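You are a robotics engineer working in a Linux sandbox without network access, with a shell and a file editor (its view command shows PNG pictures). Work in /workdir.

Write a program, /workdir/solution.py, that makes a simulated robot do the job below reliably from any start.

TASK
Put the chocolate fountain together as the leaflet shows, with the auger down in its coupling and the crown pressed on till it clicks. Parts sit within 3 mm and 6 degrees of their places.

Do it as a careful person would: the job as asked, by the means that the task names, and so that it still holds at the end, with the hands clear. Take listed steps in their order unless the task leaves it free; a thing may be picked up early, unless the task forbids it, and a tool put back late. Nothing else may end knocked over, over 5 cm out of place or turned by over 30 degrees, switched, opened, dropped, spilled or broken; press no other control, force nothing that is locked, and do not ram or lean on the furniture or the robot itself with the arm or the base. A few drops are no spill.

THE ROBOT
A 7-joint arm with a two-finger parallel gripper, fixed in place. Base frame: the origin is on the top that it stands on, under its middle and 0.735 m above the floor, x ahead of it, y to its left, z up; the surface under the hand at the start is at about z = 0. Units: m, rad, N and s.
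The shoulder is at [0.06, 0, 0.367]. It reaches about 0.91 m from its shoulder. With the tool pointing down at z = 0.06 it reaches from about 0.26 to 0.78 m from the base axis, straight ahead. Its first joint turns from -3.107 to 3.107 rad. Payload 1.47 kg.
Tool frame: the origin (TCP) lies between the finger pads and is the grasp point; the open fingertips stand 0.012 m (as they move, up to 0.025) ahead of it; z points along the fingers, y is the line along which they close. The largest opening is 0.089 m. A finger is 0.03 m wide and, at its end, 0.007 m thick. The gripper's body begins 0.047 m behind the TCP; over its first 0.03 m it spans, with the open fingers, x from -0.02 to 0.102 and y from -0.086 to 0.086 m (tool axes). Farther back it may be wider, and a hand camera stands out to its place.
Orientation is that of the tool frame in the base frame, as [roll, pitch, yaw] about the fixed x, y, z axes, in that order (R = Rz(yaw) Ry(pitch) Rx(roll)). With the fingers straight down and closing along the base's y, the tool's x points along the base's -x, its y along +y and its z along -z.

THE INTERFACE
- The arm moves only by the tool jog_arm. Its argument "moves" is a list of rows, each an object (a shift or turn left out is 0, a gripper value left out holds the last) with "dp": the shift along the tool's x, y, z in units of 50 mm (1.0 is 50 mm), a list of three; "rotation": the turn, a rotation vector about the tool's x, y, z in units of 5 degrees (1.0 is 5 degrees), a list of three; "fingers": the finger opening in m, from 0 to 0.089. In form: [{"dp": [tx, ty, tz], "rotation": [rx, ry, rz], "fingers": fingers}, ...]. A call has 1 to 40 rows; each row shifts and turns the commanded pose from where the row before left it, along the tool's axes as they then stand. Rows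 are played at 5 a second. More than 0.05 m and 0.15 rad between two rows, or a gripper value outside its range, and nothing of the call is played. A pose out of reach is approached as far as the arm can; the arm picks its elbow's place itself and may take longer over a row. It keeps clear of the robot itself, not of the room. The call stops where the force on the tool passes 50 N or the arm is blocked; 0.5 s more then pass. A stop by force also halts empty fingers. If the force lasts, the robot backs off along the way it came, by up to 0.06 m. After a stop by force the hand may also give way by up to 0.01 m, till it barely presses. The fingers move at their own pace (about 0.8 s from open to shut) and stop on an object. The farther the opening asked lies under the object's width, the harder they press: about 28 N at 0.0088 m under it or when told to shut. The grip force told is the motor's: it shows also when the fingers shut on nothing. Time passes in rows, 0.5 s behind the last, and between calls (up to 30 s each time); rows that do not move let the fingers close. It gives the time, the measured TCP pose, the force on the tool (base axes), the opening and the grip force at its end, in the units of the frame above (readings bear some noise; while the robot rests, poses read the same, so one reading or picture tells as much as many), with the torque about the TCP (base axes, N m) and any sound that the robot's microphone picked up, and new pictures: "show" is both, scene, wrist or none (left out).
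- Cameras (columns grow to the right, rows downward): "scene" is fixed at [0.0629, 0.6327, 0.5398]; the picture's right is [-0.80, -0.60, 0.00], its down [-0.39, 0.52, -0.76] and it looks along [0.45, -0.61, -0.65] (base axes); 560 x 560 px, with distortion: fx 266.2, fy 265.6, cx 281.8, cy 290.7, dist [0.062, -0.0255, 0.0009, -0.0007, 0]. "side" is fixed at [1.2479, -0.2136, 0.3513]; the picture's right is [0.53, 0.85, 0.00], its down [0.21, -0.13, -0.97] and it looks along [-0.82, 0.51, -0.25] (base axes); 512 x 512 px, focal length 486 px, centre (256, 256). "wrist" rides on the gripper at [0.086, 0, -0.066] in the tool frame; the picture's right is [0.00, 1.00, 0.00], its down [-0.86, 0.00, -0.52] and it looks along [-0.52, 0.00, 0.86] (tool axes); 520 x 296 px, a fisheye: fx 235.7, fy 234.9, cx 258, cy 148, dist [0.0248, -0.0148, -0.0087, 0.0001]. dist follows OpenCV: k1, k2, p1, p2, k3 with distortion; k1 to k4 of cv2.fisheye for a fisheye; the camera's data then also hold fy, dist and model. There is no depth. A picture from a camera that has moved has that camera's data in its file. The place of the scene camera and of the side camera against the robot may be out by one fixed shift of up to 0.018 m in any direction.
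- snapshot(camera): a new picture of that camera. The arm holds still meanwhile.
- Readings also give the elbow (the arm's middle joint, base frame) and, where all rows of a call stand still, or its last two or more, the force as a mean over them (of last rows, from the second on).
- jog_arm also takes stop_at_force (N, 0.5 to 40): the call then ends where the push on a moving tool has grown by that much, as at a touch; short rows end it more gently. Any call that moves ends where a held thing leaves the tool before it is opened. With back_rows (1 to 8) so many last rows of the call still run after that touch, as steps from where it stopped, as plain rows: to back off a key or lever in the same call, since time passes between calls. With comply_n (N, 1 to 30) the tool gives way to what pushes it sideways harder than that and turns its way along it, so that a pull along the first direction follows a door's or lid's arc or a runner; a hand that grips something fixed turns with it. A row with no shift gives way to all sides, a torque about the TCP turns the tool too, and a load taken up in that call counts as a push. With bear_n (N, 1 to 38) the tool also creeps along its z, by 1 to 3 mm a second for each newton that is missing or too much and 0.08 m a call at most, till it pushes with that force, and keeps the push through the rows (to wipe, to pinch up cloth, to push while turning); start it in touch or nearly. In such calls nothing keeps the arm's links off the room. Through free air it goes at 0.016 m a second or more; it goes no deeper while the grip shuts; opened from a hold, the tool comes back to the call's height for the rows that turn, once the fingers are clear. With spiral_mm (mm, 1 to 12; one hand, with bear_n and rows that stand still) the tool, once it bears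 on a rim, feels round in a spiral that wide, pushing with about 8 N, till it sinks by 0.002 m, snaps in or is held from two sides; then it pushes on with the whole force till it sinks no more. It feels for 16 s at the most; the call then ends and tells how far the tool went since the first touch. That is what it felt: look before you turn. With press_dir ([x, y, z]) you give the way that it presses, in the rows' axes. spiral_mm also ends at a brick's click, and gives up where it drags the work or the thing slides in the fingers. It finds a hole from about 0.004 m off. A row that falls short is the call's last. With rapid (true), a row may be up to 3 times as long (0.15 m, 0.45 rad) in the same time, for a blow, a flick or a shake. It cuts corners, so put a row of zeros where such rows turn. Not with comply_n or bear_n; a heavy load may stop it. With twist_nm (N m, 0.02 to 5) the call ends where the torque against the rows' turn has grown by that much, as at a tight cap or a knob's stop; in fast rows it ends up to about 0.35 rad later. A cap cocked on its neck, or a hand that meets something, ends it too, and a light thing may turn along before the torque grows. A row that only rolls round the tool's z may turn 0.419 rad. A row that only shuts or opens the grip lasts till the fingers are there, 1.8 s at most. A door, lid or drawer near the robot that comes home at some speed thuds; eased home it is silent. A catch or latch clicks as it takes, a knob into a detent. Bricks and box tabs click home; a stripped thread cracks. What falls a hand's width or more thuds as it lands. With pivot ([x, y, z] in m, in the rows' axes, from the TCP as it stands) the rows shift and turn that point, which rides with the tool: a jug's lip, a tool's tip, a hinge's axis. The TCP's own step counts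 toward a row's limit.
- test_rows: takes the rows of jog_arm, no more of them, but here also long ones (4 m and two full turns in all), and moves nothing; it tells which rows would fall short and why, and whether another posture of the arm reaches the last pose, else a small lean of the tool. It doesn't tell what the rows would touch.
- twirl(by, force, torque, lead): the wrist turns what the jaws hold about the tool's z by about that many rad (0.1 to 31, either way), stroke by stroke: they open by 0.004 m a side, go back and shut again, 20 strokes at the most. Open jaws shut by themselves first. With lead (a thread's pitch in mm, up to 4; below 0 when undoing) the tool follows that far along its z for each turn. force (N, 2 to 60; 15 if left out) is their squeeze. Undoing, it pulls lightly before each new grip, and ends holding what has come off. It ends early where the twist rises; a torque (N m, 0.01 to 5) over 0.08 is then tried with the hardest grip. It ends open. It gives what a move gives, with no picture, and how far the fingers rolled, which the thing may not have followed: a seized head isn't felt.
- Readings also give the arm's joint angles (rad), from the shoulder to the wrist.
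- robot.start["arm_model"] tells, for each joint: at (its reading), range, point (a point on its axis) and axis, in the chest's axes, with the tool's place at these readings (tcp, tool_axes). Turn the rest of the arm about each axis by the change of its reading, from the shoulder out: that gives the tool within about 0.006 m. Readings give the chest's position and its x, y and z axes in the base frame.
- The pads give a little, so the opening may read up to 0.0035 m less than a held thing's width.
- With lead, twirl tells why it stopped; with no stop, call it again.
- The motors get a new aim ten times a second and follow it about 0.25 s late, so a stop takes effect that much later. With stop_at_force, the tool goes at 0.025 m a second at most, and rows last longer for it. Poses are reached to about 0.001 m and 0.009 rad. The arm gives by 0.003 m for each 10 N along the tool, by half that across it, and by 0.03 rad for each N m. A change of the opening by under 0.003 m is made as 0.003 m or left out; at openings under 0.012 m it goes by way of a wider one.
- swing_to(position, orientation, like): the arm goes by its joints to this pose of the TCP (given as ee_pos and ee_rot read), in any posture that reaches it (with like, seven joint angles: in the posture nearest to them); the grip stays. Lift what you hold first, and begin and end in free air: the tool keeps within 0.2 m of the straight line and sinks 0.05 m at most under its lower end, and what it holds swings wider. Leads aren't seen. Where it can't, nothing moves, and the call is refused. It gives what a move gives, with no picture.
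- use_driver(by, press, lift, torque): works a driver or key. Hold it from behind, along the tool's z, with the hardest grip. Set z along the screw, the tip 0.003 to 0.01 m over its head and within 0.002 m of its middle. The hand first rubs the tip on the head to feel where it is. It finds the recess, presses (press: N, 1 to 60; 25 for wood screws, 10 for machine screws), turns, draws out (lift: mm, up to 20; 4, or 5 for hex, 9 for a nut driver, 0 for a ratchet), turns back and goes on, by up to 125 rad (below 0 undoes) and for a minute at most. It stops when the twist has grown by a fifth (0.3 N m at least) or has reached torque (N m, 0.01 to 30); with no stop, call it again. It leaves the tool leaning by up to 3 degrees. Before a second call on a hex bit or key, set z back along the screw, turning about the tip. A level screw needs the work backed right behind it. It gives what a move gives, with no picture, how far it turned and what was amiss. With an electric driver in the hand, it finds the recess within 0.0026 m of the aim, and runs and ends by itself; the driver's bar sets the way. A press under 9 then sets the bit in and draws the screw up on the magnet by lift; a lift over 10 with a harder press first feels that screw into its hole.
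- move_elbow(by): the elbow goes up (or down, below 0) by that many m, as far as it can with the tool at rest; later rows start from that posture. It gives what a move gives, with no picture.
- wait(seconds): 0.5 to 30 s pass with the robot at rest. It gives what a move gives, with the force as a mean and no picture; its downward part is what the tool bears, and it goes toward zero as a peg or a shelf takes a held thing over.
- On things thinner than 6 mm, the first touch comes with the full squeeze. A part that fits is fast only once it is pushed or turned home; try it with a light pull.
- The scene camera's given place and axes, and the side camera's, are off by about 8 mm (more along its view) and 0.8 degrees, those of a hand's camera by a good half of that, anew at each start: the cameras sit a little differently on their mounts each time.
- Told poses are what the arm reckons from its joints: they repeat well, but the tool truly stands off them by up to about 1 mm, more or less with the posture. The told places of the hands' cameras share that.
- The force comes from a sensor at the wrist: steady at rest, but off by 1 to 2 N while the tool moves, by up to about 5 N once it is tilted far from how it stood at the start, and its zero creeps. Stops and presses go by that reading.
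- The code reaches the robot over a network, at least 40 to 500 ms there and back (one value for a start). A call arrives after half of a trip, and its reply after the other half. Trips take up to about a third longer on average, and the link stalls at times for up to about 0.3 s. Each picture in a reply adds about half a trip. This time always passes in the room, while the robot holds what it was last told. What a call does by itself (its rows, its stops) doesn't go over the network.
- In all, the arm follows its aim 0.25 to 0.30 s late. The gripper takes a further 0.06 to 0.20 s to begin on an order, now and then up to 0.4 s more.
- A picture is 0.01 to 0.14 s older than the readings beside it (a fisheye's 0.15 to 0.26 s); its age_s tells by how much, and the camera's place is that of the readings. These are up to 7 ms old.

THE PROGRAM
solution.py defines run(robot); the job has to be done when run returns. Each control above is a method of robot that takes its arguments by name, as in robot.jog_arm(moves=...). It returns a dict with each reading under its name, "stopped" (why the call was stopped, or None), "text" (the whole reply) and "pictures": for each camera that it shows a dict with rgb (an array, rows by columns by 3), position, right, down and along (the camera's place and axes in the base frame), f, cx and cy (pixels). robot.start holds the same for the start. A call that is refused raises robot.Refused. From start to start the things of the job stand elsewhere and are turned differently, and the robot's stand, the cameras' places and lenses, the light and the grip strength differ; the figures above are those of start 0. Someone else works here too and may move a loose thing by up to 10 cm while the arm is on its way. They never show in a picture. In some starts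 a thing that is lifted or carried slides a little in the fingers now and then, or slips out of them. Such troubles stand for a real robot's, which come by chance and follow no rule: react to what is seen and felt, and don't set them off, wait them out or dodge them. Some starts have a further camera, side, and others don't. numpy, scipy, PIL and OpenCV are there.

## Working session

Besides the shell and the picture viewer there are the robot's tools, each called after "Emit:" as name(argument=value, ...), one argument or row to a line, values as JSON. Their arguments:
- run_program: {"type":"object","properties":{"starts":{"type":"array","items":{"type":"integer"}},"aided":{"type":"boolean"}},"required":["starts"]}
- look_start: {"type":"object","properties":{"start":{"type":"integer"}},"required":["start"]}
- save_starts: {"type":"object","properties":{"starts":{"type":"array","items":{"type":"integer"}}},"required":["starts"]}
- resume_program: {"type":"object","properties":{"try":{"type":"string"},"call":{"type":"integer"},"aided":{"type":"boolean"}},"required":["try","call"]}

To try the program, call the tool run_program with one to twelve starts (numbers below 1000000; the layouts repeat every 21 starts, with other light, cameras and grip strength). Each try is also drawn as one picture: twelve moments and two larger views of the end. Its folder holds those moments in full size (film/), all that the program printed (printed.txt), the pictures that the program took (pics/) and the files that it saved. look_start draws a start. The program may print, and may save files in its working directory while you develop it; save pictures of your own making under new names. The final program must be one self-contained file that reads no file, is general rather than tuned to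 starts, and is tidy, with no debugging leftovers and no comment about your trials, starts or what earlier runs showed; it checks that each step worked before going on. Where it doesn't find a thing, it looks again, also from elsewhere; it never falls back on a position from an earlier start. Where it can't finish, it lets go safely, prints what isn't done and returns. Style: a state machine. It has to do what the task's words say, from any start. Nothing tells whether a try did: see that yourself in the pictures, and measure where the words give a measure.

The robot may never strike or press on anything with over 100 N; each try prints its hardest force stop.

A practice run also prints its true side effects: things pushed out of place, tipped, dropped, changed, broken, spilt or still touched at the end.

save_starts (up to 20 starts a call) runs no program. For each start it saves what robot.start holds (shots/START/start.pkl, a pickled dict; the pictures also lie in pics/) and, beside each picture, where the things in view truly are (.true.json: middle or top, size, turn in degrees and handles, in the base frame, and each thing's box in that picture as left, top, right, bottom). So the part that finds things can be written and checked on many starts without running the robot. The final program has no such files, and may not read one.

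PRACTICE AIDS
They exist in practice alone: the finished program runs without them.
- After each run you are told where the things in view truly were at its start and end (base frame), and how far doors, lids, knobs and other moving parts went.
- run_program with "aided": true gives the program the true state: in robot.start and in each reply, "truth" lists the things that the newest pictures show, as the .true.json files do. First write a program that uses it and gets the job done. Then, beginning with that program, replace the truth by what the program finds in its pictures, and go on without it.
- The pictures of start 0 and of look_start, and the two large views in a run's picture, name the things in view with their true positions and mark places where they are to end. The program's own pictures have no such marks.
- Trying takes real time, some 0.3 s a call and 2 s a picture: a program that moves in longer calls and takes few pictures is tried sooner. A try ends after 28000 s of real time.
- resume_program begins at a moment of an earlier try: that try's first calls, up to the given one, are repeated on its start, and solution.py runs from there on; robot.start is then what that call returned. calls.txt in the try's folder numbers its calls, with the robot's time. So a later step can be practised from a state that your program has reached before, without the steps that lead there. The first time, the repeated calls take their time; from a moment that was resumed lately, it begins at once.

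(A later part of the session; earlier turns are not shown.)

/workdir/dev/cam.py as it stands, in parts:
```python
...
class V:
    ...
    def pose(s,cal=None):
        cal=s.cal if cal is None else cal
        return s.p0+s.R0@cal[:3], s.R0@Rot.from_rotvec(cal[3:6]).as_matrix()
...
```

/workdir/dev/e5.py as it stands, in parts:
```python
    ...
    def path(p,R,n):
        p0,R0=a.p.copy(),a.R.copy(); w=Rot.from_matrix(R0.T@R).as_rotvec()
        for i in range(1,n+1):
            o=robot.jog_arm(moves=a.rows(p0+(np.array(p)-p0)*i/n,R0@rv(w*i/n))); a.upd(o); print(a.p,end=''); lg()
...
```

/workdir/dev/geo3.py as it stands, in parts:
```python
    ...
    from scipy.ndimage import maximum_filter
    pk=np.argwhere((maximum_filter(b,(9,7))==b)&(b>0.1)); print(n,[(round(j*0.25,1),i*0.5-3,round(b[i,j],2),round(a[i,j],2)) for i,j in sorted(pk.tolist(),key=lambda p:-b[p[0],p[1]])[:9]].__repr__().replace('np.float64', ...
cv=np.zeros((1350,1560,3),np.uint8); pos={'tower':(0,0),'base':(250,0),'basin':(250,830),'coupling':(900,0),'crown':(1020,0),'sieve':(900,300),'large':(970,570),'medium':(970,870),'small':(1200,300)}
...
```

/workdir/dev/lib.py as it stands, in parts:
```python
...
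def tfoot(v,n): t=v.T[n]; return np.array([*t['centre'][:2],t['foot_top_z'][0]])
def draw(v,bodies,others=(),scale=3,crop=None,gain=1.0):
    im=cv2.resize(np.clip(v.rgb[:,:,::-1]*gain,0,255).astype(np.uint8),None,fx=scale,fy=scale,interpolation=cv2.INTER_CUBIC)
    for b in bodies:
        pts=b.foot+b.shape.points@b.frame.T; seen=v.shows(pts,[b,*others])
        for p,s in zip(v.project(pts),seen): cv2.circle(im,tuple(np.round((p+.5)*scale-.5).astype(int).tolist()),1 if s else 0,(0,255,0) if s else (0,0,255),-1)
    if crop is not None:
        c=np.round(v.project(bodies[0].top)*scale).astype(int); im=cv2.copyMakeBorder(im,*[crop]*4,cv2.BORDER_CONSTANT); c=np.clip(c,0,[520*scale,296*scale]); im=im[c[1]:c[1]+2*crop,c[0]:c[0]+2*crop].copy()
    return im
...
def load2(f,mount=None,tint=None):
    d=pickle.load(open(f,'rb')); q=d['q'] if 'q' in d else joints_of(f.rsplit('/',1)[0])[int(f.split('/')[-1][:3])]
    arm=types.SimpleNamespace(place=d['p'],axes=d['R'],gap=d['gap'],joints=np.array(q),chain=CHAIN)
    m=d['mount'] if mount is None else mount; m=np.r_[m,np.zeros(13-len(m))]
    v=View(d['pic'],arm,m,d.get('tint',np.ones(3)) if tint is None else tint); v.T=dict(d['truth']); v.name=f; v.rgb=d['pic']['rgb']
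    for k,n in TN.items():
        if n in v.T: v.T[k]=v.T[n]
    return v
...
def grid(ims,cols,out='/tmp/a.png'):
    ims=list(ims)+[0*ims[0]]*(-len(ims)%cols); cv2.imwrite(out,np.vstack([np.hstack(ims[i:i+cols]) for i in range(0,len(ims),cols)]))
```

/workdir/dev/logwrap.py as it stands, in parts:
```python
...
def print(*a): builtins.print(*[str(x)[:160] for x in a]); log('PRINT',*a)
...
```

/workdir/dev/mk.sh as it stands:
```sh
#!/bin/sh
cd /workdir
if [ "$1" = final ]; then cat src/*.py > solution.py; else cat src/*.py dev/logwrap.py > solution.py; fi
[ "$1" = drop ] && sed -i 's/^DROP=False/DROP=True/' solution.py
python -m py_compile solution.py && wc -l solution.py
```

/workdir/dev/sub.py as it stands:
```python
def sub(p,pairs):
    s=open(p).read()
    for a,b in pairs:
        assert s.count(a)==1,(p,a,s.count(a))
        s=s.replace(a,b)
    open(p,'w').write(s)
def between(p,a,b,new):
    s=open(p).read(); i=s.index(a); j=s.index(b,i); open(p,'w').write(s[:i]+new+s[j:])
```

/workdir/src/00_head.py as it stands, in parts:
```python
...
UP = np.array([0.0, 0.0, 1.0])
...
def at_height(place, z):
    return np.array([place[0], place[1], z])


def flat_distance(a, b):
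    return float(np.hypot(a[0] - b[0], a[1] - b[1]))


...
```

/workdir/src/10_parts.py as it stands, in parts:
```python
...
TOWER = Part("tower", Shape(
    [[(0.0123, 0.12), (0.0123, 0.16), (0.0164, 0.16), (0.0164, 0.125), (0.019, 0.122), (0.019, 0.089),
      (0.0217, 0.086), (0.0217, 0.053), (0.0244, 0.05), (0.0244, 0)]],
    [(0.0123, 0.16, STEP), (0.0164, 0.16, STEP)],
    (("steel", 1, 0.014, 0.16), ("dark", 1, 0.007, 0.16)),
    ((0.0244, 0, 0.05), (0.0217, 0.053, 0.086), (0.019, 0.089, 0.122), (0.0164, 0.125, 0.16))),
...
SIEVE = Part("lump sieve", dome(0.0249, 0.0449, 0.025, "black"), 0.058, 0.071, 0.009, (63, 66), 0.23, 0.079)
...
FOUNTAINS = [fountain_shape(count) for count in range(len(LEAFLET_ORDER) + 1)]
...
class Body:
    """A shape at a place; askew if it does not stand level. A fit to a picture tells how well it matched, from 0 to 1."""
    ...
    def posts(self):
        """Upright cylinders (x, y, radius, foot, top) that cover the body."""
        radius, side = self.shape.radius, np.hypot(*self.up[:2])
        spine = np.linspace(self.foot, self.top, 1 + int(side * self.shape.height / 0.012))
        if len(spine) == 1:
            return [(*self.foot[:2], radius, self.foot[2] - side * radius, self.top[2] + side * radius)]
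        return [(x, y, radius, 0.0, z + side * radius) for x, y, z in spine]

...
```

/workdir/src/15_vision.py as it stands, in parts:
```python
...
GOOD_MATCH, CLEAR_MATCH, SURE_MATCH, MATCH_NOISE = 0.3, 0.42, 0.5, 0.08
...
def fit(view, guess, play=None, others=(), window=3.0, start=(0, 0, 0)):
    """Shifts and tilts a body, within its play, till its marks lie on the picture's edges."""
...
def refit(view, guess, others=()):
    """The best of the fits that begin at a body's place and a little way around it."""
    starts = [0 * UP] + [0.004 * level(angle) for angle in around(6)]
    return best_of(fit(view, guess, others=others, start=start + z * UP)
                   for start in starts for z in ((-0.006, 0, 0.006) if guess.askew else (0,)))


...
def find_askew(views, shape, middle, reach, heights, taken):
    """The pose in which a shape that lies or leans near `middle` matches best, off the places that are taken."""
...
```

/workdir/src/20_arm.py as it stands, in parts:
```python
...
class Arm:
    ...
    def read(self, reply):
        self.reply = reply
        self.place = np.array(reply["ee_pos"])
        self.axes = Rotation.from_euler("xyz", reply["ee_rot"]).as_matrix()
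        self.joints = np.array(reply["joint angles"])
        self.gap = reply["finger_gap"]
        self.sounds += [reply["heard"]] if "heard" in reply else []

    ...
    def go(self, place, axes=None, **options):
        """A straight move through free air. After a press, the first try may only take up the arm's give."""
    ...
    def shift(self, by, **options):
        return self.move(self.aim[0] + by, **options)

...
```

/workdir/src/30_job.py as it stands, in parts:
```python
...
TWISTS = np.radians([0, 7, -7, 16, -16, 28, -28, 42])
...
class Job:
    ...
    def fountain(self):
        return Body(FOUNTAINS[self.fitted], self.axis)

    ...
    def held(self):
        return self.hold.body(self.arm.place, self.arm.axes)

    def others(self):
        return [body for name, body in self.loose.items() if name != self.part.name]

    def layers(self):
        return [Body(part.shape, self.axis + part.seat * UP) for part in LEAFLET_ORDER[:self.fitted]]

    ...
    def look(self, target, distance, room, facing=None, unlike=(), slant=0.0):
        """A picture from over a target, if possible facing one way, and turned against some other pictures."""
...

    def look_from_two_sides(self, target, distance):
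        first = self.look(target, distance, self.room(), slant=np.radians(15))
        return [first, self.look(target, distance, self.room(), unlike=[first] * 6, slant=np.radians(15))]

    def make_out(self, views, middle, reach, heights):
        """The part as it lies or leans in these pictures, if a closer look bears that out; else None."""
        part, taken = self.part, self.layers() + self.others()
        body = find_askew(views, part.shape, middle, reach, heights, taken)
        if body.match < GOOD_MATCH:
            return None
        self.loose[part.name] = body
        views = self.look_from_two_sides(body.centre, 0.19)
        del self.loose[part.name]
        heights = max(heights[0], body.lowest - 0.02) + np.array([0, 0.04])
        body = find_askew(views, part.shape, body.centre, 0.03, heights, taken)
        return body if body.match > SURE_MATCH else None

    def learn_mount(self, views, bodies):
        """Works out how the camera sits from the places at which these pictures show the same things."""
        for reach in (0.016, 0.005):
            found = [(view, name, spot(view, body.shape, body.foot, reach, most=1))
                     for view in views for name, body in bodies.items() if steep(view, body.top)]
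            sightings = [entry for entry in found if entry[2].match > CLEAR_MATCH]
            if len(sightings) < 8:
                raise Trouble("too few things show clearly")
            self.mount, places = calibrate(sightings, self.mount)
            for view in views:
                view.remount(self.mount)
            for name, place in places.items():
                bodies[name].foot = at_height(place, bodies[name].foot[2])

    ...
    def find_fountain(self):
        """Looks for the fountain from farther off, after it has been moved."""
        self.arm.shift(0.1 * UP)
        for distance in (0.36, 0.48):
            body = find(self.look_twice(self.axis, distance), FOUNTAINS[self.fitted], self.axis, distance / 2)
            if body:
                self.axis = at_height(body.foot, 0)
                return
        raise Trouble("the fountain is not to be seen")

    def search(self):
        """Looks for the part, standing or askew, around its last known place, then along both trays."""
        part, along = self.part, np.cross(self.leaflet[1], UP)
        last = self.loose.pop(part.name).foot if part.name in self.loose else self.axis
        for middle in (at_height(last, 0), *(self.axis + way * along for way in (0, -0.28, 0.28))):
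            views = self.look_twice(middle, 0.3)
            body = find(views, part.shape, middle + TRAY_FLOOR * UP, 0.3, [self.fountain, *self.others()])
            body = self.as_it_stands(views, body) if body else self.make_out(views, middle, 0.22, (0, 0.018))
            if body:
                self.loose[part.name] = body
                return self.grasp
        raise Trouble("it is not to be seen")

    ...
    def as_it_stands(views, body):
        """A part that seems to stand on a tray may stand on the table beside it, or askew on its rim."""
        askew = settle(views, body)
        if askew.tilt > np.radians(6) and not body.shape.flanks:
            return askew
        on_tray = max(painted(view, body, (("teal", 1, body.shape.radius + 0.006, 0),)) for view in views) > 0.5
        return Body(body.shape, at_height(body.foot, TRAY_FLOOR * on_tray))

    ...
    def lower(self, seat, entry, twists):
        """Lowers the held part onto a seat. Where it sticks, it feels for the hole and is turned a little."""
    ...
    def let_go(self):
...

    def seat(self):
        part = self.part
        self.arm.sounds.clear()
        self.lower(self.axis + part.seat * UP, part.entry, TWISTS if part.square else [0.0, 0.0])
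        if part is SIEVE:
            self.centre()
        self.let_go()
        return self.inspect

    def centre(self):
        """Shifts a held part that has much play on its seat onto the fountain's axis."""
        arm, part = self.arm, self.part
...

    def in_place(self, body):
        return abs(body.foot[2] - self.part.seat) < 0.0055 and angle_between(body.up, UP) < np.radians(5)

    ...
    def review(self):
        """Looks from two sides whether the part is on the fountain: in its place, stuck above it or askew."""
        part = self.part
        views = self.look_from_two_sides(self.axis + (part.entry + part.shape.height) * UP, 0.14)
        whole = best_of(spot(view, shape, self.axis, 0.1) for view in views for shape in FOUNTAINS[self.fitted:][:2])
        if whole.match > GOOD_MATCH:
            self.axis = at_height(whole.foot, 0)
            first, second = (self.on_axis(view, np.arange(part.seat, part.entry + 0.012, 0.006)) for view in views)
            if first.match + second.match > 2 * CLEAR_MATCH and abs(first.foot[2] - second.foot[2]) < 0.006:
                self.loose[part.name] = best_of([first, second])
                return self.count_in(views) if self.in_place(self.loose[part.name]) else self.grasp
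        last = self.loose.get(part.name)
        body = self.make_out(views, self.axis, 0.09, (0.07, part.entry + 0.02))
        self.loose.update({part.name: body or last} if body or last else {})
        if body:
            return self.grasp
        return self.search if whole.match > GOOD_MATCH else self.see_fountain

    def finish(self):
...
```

```bash
cd /workdir && for s in 62 63 64 65 66 67; do echo "== $s"; grep -E "^(PRINT|EVENT|  REFUSED|Traceback)|ERR (search|review|inspect (lump|large|medium|small))" runs/022_start$s/log.txt | grep -vE "EVENT inhand.*None$" | sed -E 's/axis \[[^]]*\] //; s/np.float64//g' | cut -c1-165; done
```

```text
== 62
PRINT lift, tower: it has turned in the fingers
  ERR inspect lump sieve foot [1.0, 1.0, 79.0] tilt 0
EVENT moved small tier 241 324.2 [0.63, 0.212, 0.019] [0.634, 0.204, 0.019] 0.0 2.0 0 tcp [0.6021, 0.3055, 0.2697]
EVENT DROP large tier mid 0.47 from [604.2, 302.0, 222.8] -> [0.606, 0.304, 0.025] 6
PRINT carry, large tier: a swing was stopped: DROPPED
  ERR search large tier seen [0.0, 0.8, -2.2] tilt 7/6 m 0.75 True
  ERR inspect large tier foot [0.0, 1.0, 111.0] tilt 1
EVENT DROP medium tier mid 0.43 from [597.2, 296.0, 283.0] -> [0.628, 0.283, 0.027] 10
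PRINT carry, medium tier: a swing was stopped: DROPPED
  ERR search medium tier seen [-0.2, 0.9, 0.2] tilt 9/10 m 0.73 True
  ERR inspect medium tier foot [1.0, 1.0, 148.0] tilt 1
EVENT DROP small tier late 1.00 from [453.0, 280.7, 259.6] -> [0.323, 0.368, 0.03] 124
PRINT carry, small tier: a swing was stopped: DROPPED
  ERR review small tier seen [130.3, -87.1, -11.0] tilt 0/124 m 0.00 False foot [-137.0, 108.0, -16.0] tilt 124
  ERR search small tier seen [246.0, 91.6, 35.6] tilt 65/124 m 0.57 True
PRINT grasp, small tier: the arm has no posture for it
  ERR search small tier seen [236.3, 76.9, 15.7] tilt 21/124 m 0.55 True
PRINT grasp, small tier: the arm has no posture for it
  ERR search small tier seen [160.7, 135.0, 41.8] tilt 69/124 m 0.63 True
PRINT grasp, small tier: the arm has no posture for it
== 63
  ERR inspect lump sieve foot [0.0, 0.0, 79.0] tilt 0
EVENT DROP large tier late 1.00 from [458.2, 270.3, 258.7] -> [0.459, 0.266, 0.223] 61
PRINT carry, large tier: a swing was stopped: DROPPED
  ERR review large tier seen [0.3, 0.8, 0.1] tilt 61/61 m 0.71 True foot [-1.0, 6.0, 151.0] tilt 61
  ERR inspect large tier foot [0.0, 1.0, 111.0] tilt 1
EVENT inhand medium tier 282 457.0 [-154.8, 1.1, 167.8] tilt 0 [0.682, 0.307, 0.019] gap 0.0361 the held thing left the tool; the commanded pose is now the measured 
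PRINT carry, medium tier: a swing was stopped: the held thing left the tool; the commanded pose is now the measured one
  ERR search medium tier seen [0.1, -0.4, 0.0] tilt 0/0 m 0.00 False
EVENT moved medium tier 302 489.6 [0.682, 0.307, 0.019] [0.684, 0.307, 0.023] 28.0 26.0 5 tcp [0.6805, 0.3104, 0.0544]
EVENT DROP medium tier late 1.00 from [478.5, 262.6, 259.0] -> [0.601, 0.295, 0.025] 7
PRINT carry, medium tier: a swing was stopped: DROPPED
  ERR review medium tier seen [-122.9, -33.1, -6.0] tilt 0/7 m 0.00 False foot [141.0, 35.0, 1.0] tilt 7
  ERR search medium tier seen [0.4, 0.3, 0.0] tilt 7/7 m 0.72 True
  ERR inspect medium tier foot [-1.0, 0.0, 148.0] tilt 0
EVENT DROP small tier late 1.00 from [451.3, 271.6, 258.0] -> [0.383, 0.397, 0.015] 0
PRINT carry, small tier: a swing was stopped: DROPPED
  ERR review small tier seen [68.1, -125.0, 4.0] tilt 0/0 m 0.00 False foot [-77.0, 137.0, 0.0] tilt 0
  ERR search small tier seen [1.4, -1.1, 0.0] tilt 0/0 m 0.00 False
EVENT inhand small tier 440 715.0 [-205.7, 19.3, 179.2] tilt 0 [0.53, 0.381, 0.015] gap 0.0304 the held thing left the tool; the commanded pose is now the measured o
PRINT carry, small tier: a swing was stopped: the held thing left the tool; the commanded pose is now the measured one
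  ERR search small tier seen [-0.1, 0.1, 0.0] tilt 0/0 m 0.00 False
  ERR inspect small tier foot [-1.0, 0.0, 184.0] tilt 1
EVENT DROP crown early 0.40 from [785.5, 279.0, 115.2] -> [0.82, 0.34, 0.019] 180
PRINT carry, crown: a swing was stopped: DROPPED
  ERR search crown seen [0.6, 0.2, -0.5] tilt 0/180 m 0.00 False
PRINT grasp, crown: it is not in the fingers
  ERR search crown seen [0.5, -0.3, -0.5] tilt 0/180 m 0.00 False
PRINT grasp, crown: it is not in the fingers
  ERR search crown seen [0.4, -0.4, -0.5] tilt 0/180 m 0.00 False
PRINT grasp, crown: it is not in the fingers
== 64
  ERR inspect lump sieve foot [0.0, 0.0, 79.0] tilt 0
EVENT DROP large tier late 1.00 from [263.1, -406.7, 258.1] -> [0.26, -0.41, 0.127] 0
PRINT carry, large tier: a swing was stopped: DROPPED
  ERR review large tier foot [0.0, 0.0, 112.0] tilt 0
EVENT DROP medium tier mid 0.32 from [333.0, -554.7, 271.3] -> [0.335, -0.58, 0.023] 5
PRINT carry, medium tier: a swing was stopped: DROPPED
  ERR search medium tier seen [-1.0, -1.7, -4.0] tilt 0/5 m 0.00 False
PRINT lift, medium tier: it is not in the fingers
  ERR search medium tier seen [-0.7, -1.2, -4.0] tilt 0/5 m 0.00 False
  ERR inspect medium tier foot [0.0, 0.0, 147.0] tilt 1
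  ERR inspect small tier foot [0.0, 0.0, 184.0] tilt 1
EVENT DROP crown early 0.65 from [298.5, -693.9, 163.9] -> [0.339, -0.733, 0.019] 180
PRINT carry, crown: a swing was stopped: DROPPED
  ERR search crown seen [-0.4, -1.7, -0.5] tilt 0/180 m 0.00 False
PRINT grasp, crown: it is not in the fingers
  ERR search crown seen [-1.2, -1.1, -0.5] tilt 0/180 m 0.00 False
PRINT grasp, crown: it is not in the fingers
  ERR search crown seen [-1.3, -1.1, -0.5] tilt 0/180 m 0.00 False
PRINT grasp, crown: it is not in the fingers
== 65
  ERR inspect lump sieve foot [2.0, 0.0, 79.0] tilt 0
EVENT DROP large tier mid 0.44 from [542.1, 312.0, 200.7] -> [0.532, 0.309, 0.026] 7
PRINT carry, large tier: a swing was stopped: DROPPED
  ERR search large tier seen [0.2, 1.5, -2.2] tilt 8/7 m 0.71 True
  ERR inspect large tier foot [0.0, 0.0, 113.0] tilt 0
EVENT DROP medium tier mid 0.49 from [516.5, 295.5, 292.0] -> [0.74, 0.469, 0.015] 180
PRINT carry, medium tier: a swing was stopped: DROPPED
  ERR review medium tier seen [-223.5, -173.2, 4.0] tilt 0/180 m 0.00 False foot [330.0, 209.0, 0.0] tilt 180
  ERR search medium tier axis [-0.0, 0.5]
PRINT search, medium tier: it is not to be seen
  ERR review medium tier foot [330.0, 209.0, 0.0] tilt 180
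  ERR search medium tier seen [-467.2, 21.0, 53.1] tilt 65/180 m 0.54 True
PRINT grasp, medium tier: the arm has no posture for it
  ERR search medium tier axis [-0.2, 0.5]
PRINT search, medium tier: it is not to be seen
== 66
  ERR inspect lump sieve foot [0.0, 0.0, 79.0] tilt 0
EVENT DROP large tier early 0.74 from [505.6, -98.9, 297.2] -> [0.632, -0.156, 0.019] 180
PRINT carry, large tier: a swing was stopped: DROPPED
  ERR review large tier seen [-126.1, 57.3, 0.0] tilt 0/180 m 0.00 False foot [194.0, -85.0, 4.0] tilt 180
  ERR search large tier seen [-11.6, 5.3, 0.0] tilt 0/180 m 0.00 False
PRINT grasp, large tier: it has moved
  ERR search large tier seen [-10.4, 8.6, 6.3] tilt 10/180 m 0.27 True
PRINT grasp, large tier: it is not where it was
  ERR search large tier seen [12.0, 27.0, 56.8] tilt 54/180 m 0.51 True
PRINT grasp, large tier: it has moved
== 67
EVENT moved drive coupling 68 125.6 [0.285, 0.196, 0.017] [0.255, 0.281, 0.017] -95.0 -87.0 0 tcp [0.2835, 0.1976, 0.0441]
PRINT grasp, drive coupling: it has moved
  ERR search drive coupling seen [0.4, 0.6, 0.0] tilt 0/0 m 0.00 False
EVENT moved auger 208 294.5 [0.461, 0.26, 0.168] [0.464, 0.258, 0.168] -3.0 -3.0 1 tcp [0.472, 0.2526, 0.1188]
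EVENT moved auger 209 296.7 [0.464, 0.258, 0.168] [0.46, 0.26, 0.168] -3.0 -2.0 0 tcp [0.4703, 0.2533, 0.1184]
  ERR inspect lump sieve foot [3.0, -1.0, 79.0] tilt 0
PRINT lift, large tier: a move was stopped: stopped in row 3: the held thing left the tool; the commanded pose is now the measured one
  ERR search large tier seen [-0.3, 0.1, 0.0] tilt 0/0 m 0.00 False
EVENT DROP large tier mid 0.48 from [587.8, 330.9, 223.0] -> [0.59, 0.331, 0.026] 7
PRINT carry, large tier: a swing was stopped: DROPPED
  ERR search large tier seen [-0.5, 0.8, -2.5] tilt 7/7 m 0.79 True
  ERR inspect large tier foot [2.0, -1.0, 113.0] tilt 0
  ERR inspect medium tier foot [2.0, 0.0, 148.0] tilt 1
EVENT DROP small tier mid 0.43 from [593.7, 279.4, 198.9] -> [0.677, 0.257, 0.019] 180
PRINT carry, small tier: a swing was stopped: DROPPED
  ERR search small tier seen [-0.8, 0.9, 7.9] tilt 19/180 m 0.54 True
PRINT grasp, small tier: the arm has no posture for it
  ERR search small tier seen [-2.0, 0.6, 0.0] tilt 0/180 m 0.00 False
PRINT grasp, small tier: it is not in the fingers
EVENT moved small tier 384 517.0 [0.677, 0.258, 0.019] [0.676, 0.257, 0.066] 132.0 132.0 180 tcp [0.6759, 0.2569, 0.0996]
EVENT moved small tier 385 518.7 [0.676, 0.257, 0.066] [0.657, 0.264, 0.019] 132.0 137.0 180 tcp [0.6762, 0.2573, 0.1011]
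  ERR search small tier seen [-0.5, -1.2, 2.9] tilt 11/180 m 0.45 True
PRINT grasp, small tier: the arm has no posture for it
```

```bash
cd /workdir && for s in 67 65 62; do echo == $s; awk '/ERR inspect tower/{print} /STATE carry lump/,/STATE grasp large/' runs/022_start$s/log.txt | cut -c1-190 | head -24; done
```

```text
== 67
  ERR inspect tower axis [0.5, -0.2] foot [1.0, 0.0, 79.0] tilt 0
STATE carry lump sieve t 272.9 # 192 cpu 33
  #193 swing ([0.15, 0.47, 0.02, 1.46, 0.81, 1.96, -2.27], 'dq 0.02') t275.1 p[0.467, 0.2544, 0.3973] F[-2.0, -0.2, 0.5] g0.0571  
  #194 swing ([0.15, 0.58, 0.03, 1.58, 0.76, 1.79, -2.42], 'dq 0.03') t276.1 p[0.4677, 0.2545, 0.2968] F[-2.1, -0.2, 0.3] g0.0571  
  #196 wait {'seconds': 0.5} t277.3 p[0.4678, 0.2542, 0.2971] F[-2.1, -0.4, 0.3] g0.0571  
  #197 snap
  #198 jog_a  t278.4 p[0.4678, 0.2542, 0.2971] F[-2.1, -0.5, 0.3] g0.0571  
  ERR carry lump sieve axis [0.3, 0.3] held [-0.2, -0.2, 0.7] tilt 1
STATE seat lump sieve t 278.4 # 198 cpu 34
  #199 jog_a  t279.5 p[0.4671, 0.2554, 0.274] F[-2.3, -0.7, 0.3] g0.0571  
  #200 jog_a  t280.5 p[0.467, 0.254, 0.2737] F[-2.0, -0.7, 0.5] g0.0571  
  #201 jog_a  t281.3 p[0.4671, 0.255, 0.2737] F[-2.0, -0.5, 0.5] g0.0571  
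  #202 jog_a {'stop_at_force': 4} t289.7 p[0.4688, 0.2551, 0.1182] F[-2.4, -0.7, 3.1] g0.0571  
  #203 wait {'seconds': 0.5} t290.8 p[0.4688, 0.2551, 0.1182] F[-2.3, -0.6, 3.4] g0.0571  
  #204 snap
  #205 jog_a  t291.9 p[0.4701, 0.2538, 0.1184] F[-5.4, 0.0, 4.6] g0.0571  
  #206 jog_a  t292.7 p[0.4702, 0.2537, 0.1183] F[-6.8, 1.2, 4.8] g0.0571  
  #207 jog_a  t293.6 p[0.4703, 0.2537, 0.1183] F[-8.7, 0.5, 7.5] g0.0571  
EVENT moved auger 208 294.5 [0.461, 0.26, 0.168] [0.464, 0.258, 0.168] -3.0 -3.0 1 tcp [0.472, 0.2526, 0.1188]
  #208 jog_a  t294.5 p[0.472, 0.2526, 0.1188] F[-10.3, 3.1, 8.4] g0.0571  
EVENT moved auger 209 296.7 [0.464, 0.258, 0.168] [0.46, 0.26, 0.168] -3.0 -2.0 0 tcp [0.4703, 0.2533, 0.1184]
  #209 jog_a  t296.7 p[0.4703, 0.2533, 0.1184] F[-2.2, -0.3, 0.4] g0.0732  
  #210 jog_a  t298.0 p[0.5175, 0.2141, 0.1435] F[-2.0, -0.4, 0.5] g0.0732  
  ERR seat lump sieve axis [0.3, 0.3]
== 65
  ERR inspect tower axis [-0.1, 0.5] foot [0.0, 0.0, 79.0] tilt 0
STATE carry lump sieve t 261.4 # 176 cpu 32
  #177 swing ([0.14, 0.3, 0.05, 1.71, 0.8, 1.89, -2.31], 'dq 0.05') t263.9 p[0.4174, 0.2546, 0.3978] F[0.5, 0.2, 0.4] g0.0571  
  #178 swing ([0.14, 0.42, 0.06, 1.82, 0.77, 1.72, -2.46], 'dq 0.06') t265.1 p[0.4176, 0.2551, 0.2972] F[0.4, 0.1, 0.6] g0.0571  
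  #180 wait {'seconds': 0.5} t266.5 p[0.4173, 0.2544, 0.2973] F[0.4, 0.1, 0.6] g0.0571  
  #181 snap
  #182 jog_a  t267.9 p[0.4173, 0.2544, 0.2973] F[0.5, 0.1, 0.7] g0.0571  
  ERR carry lump sieve axis [-0.1, 0.6] held [-0.2, 1.3, -0.5] tilt 0
STATE seat lump sieve t 267.9 # 182 cpu 33
  #183 jog_a  t269.1 p[0.4174, 0.2544, 0.2744] F[0.5, 0.2, 0.6] g0.0571  
  #184 jog_a {'stop_at_force': 4} t277.9 p[0.4184, 0.2546, 0.1184] F[0.4, 0.3, 1.2] g0.0571 stopped in row 39: the force on the tool changed by as much  
  #185 wait {'seconds': 0.5} t279.1 p[0.4185, 0.2546, 0.1184] F[0.5, 0.3, 1.0] g0.0571  
  #186 snap
  #187 jog_a  t281.0 p[0.4185, 0.2546, 0.1184] F[0.5, 0.2, 0.6] g0.0732  
  #188 jog_a  t282.5 p[0.4591, 0.22, 0.1455] F[0.4, 0.4, 0.6] g0.0732  
  ERR seat lump sieve axis [-0.1, 0.6]
STATE inspect lump sieve t 282.5 # 188 cpu 33
  #189 wait {'seconds': 0.5} t283.7 p[0.4591, 0.2201, 0.1456] F[0.4, 0.4, 0.5] g0.0732  
  #190 snap
  ERR inspect lump sieve axis [1.0, 0.4] foot [2.0, 0.0, 79.0] tilt 0
STATE grasp large tier t 283.7 # 190 cpu 33
== 62
  ERR inspect tower axis [0.3, 0.7] foot [1.0, 1.0, 79.0] tilt 0
STATE carry lump sieve t 279.1 # 204 cpu 30
  #205 swing ([0.17, 0.68, 0.08, 1.14, 0.69, 2.16, -2.32], 'dq 0.08') t281.5 p[0.4676, 0.2577, 0.3972] F[-0.7, -0.2, 0.1] g0.0567  
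  #206 swing ([0.18, 0.75, 0.08, 1.29, 0.62, 1.99, -2.46], 'dq 0.08') t282.5 p[0.4683, 0.2585, 0.2968] F[-0.8, -0.3, 0.7] g0.0567  
  #208 wait {'seconds': 0.5} t283.7 p[0.4683, 0.2574, 0.2967] F[-0.9, -0.5, 0.6] g0.0567  
  #209 snap
  #210 jog_a  t284.8 p[0.4683, 0.2574, 0.2967] F[-0.8, -0.1, 0.5] g0.0567  
  ERR carry lump sieve axis [0.4, 0.4] held [-0.7, 0.9, 0.3] tilt 0
STATE seat lump sieve t 284.8 # 210 cpu 30
  #211 jog_a  t285.8 p[0.4687, 0.2567, 0.2736] F[-0.6, 0.0, 0.4] g0.0567  
  #212 jog_a {'stop_at_force': 4} t294.5 p[0.4664, 0.2581, 0.1187] F[-0.8, -0.1, 1.6] g0.0567 stopped in row 39: the force on the tool changed by as much  
  #213 wait {'seconds': 0.5} t295.5 p[0.4664, 0.258, 0.1187] F[-0.8, 0.0, 1.2] g0.0567  
  #214 snap
  #215 jog_a  t296.6 p[0.4674, 0.2579, 0.1185] F[-0.8, 0.2, 1.1] g0.0567  
  #216 jog_a  t298.0 p[0.4674, 0.2579, 0.1184] F[-0.8, 0.0, 0.5] g0.0728  
  #217 jog_a  t299.2 p[0.5162, 0.2354, 0.1461] F[-0.9, -0.3, 0.6] g0.0728  
  ERR seat lump sieve axis [0.4, 0.4]
STATE inspect lump sieve t 299.2 # 217 cpu 30
  #218 wait {'seconds': 0.5} t300.3 p[0.5158, 0.2353, 0.1457] F[-0.9, 0.0, 0.3] g0.0728  
  #219 snap
  ERR inspect lump sieve axis [-0.1, 0.7] foot [1.0, 1.0, 79.0] tilt 0
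STATE grasp large tier t 300.3 # 219 cpu 31
```

```bash
cd /workdir && cat > dev/a1.py <<'E'
exec(open('dev/lib.py').read())
ims=[]
for f in sorted(glob.glob('runs/022_*/*seat_sieve.pkl')):
    v=load2(f); ax=at_height(tfoot(v,'base'),0)
    F=Body(FOUNTAINS[4],ax); sv=Body(SIEVE.shape,ax+0.079*UP)
    s=refit(v,sv,[F]); s2=fit(v,Body(SIEVE.shape,tfoot(v,'sieve')),others=[F])
    print(f[5:16],'sieve err',1000*(s.foot-tfoot(v,'sieve'))[:2],'%.2f'%s.match,1000*(s2.foot-tfoot(v,'sieve'))[:2],'%.2f'%s2.match,'true',1000*(tfoot(v,'sieve')-tfoot(v,'base'))[:2])
    ims.append(draw(v,[s],[F],2,gain=1.6)[130:592,240:800])
grid(ims,3)
E
OMP_NUM_THREADS=1 python dev/a1.py
```

```text
022_start62 sieve err [-0.73  0.25] 0.39 [-0.79  0.22] 0.38 true [0. 1.]
022_start63 sieve err [-0.09  0.2 ] 0.34 [-0.06  0.32] 0.36 true [1. 0.]
022_start64 sieve err [-1.35 -0.55] 0.32 [-0.32 -0.68] 0.38 true [2. 2.]
022_start65 sieve err [-0.07  4.86] 0.29 [-0.55  2.33] 0.26 true [1. 0.]
022_start66 sieve err [-0.44  0.2 ] 0.45 [-0.4   0.21] 0.43 true [1. 2.]
022_start67 sieve err [-4.05  2.18] 0.49 [-0.14  0.24] 0.43 true [2. 1.]
```

View /tmp/a.png

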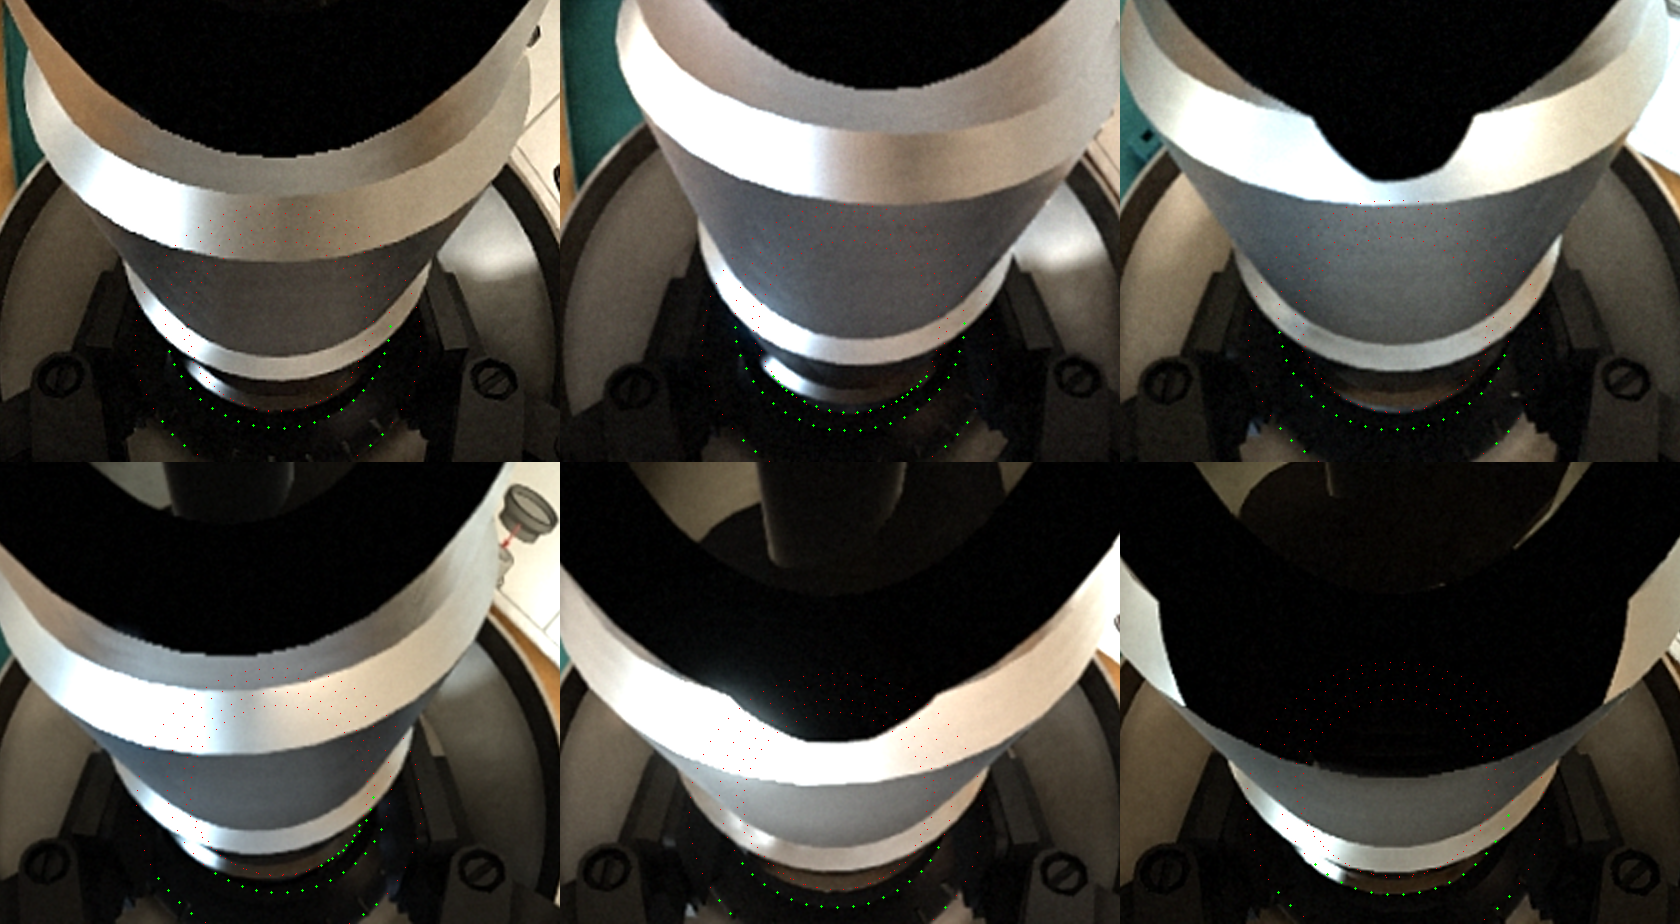

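```bash
cd /workdir && python - <<'E'
import sys; sys.path.insert(0,'dev')
from sub import *
between('src/30_job.py','    def seat(self):','    def in_place(','''    def seat(self):
        """Sets the part down on the fountain. Those with much play are shifted onto its axis before they are let go."""
        part, seat = self.part, self.axis + self.part.seat * UP
        self.arm.sounds.clear()
        self.lower(seat, part.entry, TWISTS if part.square else [0.0, 0.0])
        if part in (TOWER, SIEVE) and 0.0008 < flat_distance(self.held.foot, seat) < 0.004:
            self.arm.shift(at_height(seat - self.held.foot, 0), stop_at_force=3)
        self.let_go()
        return self.inspect

''')
sub('src/30_job.py',[('''        last = self.loose.get(part.name)
        body = self.make_out(views, self.axis, 0.09, (0.07, part.entry + 0.02))
        self.loose.update({part.name: body or last} if body or last else {})
        if body:
            return self.grasp
        return self.search if whole.match > GOOD_MATCH else self.see_fountain
''','''        if self.make_out(views, self.axis, 0.09, (0.07, part.entry + 0.02)):
            return self.grasp
        return self.search if whole.match > GOOD_MATCH else self.see_fountain
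''')])
between('src/30_job.py','    def make_out(','    def learn_mount(','''    def make_out(self, views, middle, reach, heights):
        """Whether the part lies or leans in these pictures and a closer look bears that out; if so, notes its pose."""
        part, taken = self.part, self.layers() + self.others()
        body = find_askew(views, part.shape, middle, reach, heights, taken)
        if body.match < GOOD_MATCH:
            return False
        views = self.look_from_two_sides(body.centre, 0.19, body.posts())
        heights = max(heights[0], body.lowest - 0.02) + np.array([0, 0.04])
        body = find_askew(views, part.shape, body.centre, 0.03, heights, taken)
        if body.match > SURE_MATCH:
            self.loose[part.name] = body
        return body.match > SURE_MATCH

''')
sub('src/30_job.py',[('''    def look_from_two_sides(self, target, distance):
        first = self.look(target, distance, self.room(), slant=np.radians(15))
        return [first, self.look(target, distance, self.room(), unlike=[first] * 6, slant=np.radians(15))]
''','''    def look_from_two_sides(self, target, distance, posts=()):
        room = self.room()
        room.work.extend(posts)
        first = self.look(target, distance, room, slant=np.radians(15))
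        return [first, self.look(target, distance, room, unlike=[first] * 6, slant=np.radians(15))]
'''),('''            body = self.as_it_stands(views, body) if body else self.make_out(views, middle, 0.22, (0, 0.018))
            if body:
                self.loose[part.name] = body
                return self.grasp
''','''            if body:
                self.loose[part.name] = self.as_it_stands(views, body)
            if body or self.make_out(views, middle, 0.22, (0, 0.018)):
                return self.grasp
''')])
E
awk '/STATE grasp tower/,/STATE carry tower/' runs/022_start62/log.txt | grep -E "ERR|PRINT|EVENT|snap" | cut -c1-200; dev/mk.sh
```

```text
  #143 snap
  #147 snap
  #151 snap
  ERR grasp tower axis [0.6, 0.4] held [0.2, 0.4, -0.0] tilt 0
  #154 snap
  ERR lift tower axis [0.6, 0.4] held [0.5, 0.3, 21.8] tilt 0
PRINT lift, tower: it has turned in the fingers
  ERR put_back tower axis [0.6, 0.4]
  #163 snap
  #167 snap
  #171 snap
  ERR grasp tower axis [0.6, 0.4] held [-0.1, 0.3, 0.0] tilt 0
  #174 snap
  ERR lift tower axis [0.6, 0.4] held [0.2, 0.3, 0.0] tilt 0
1770 solution.py
```

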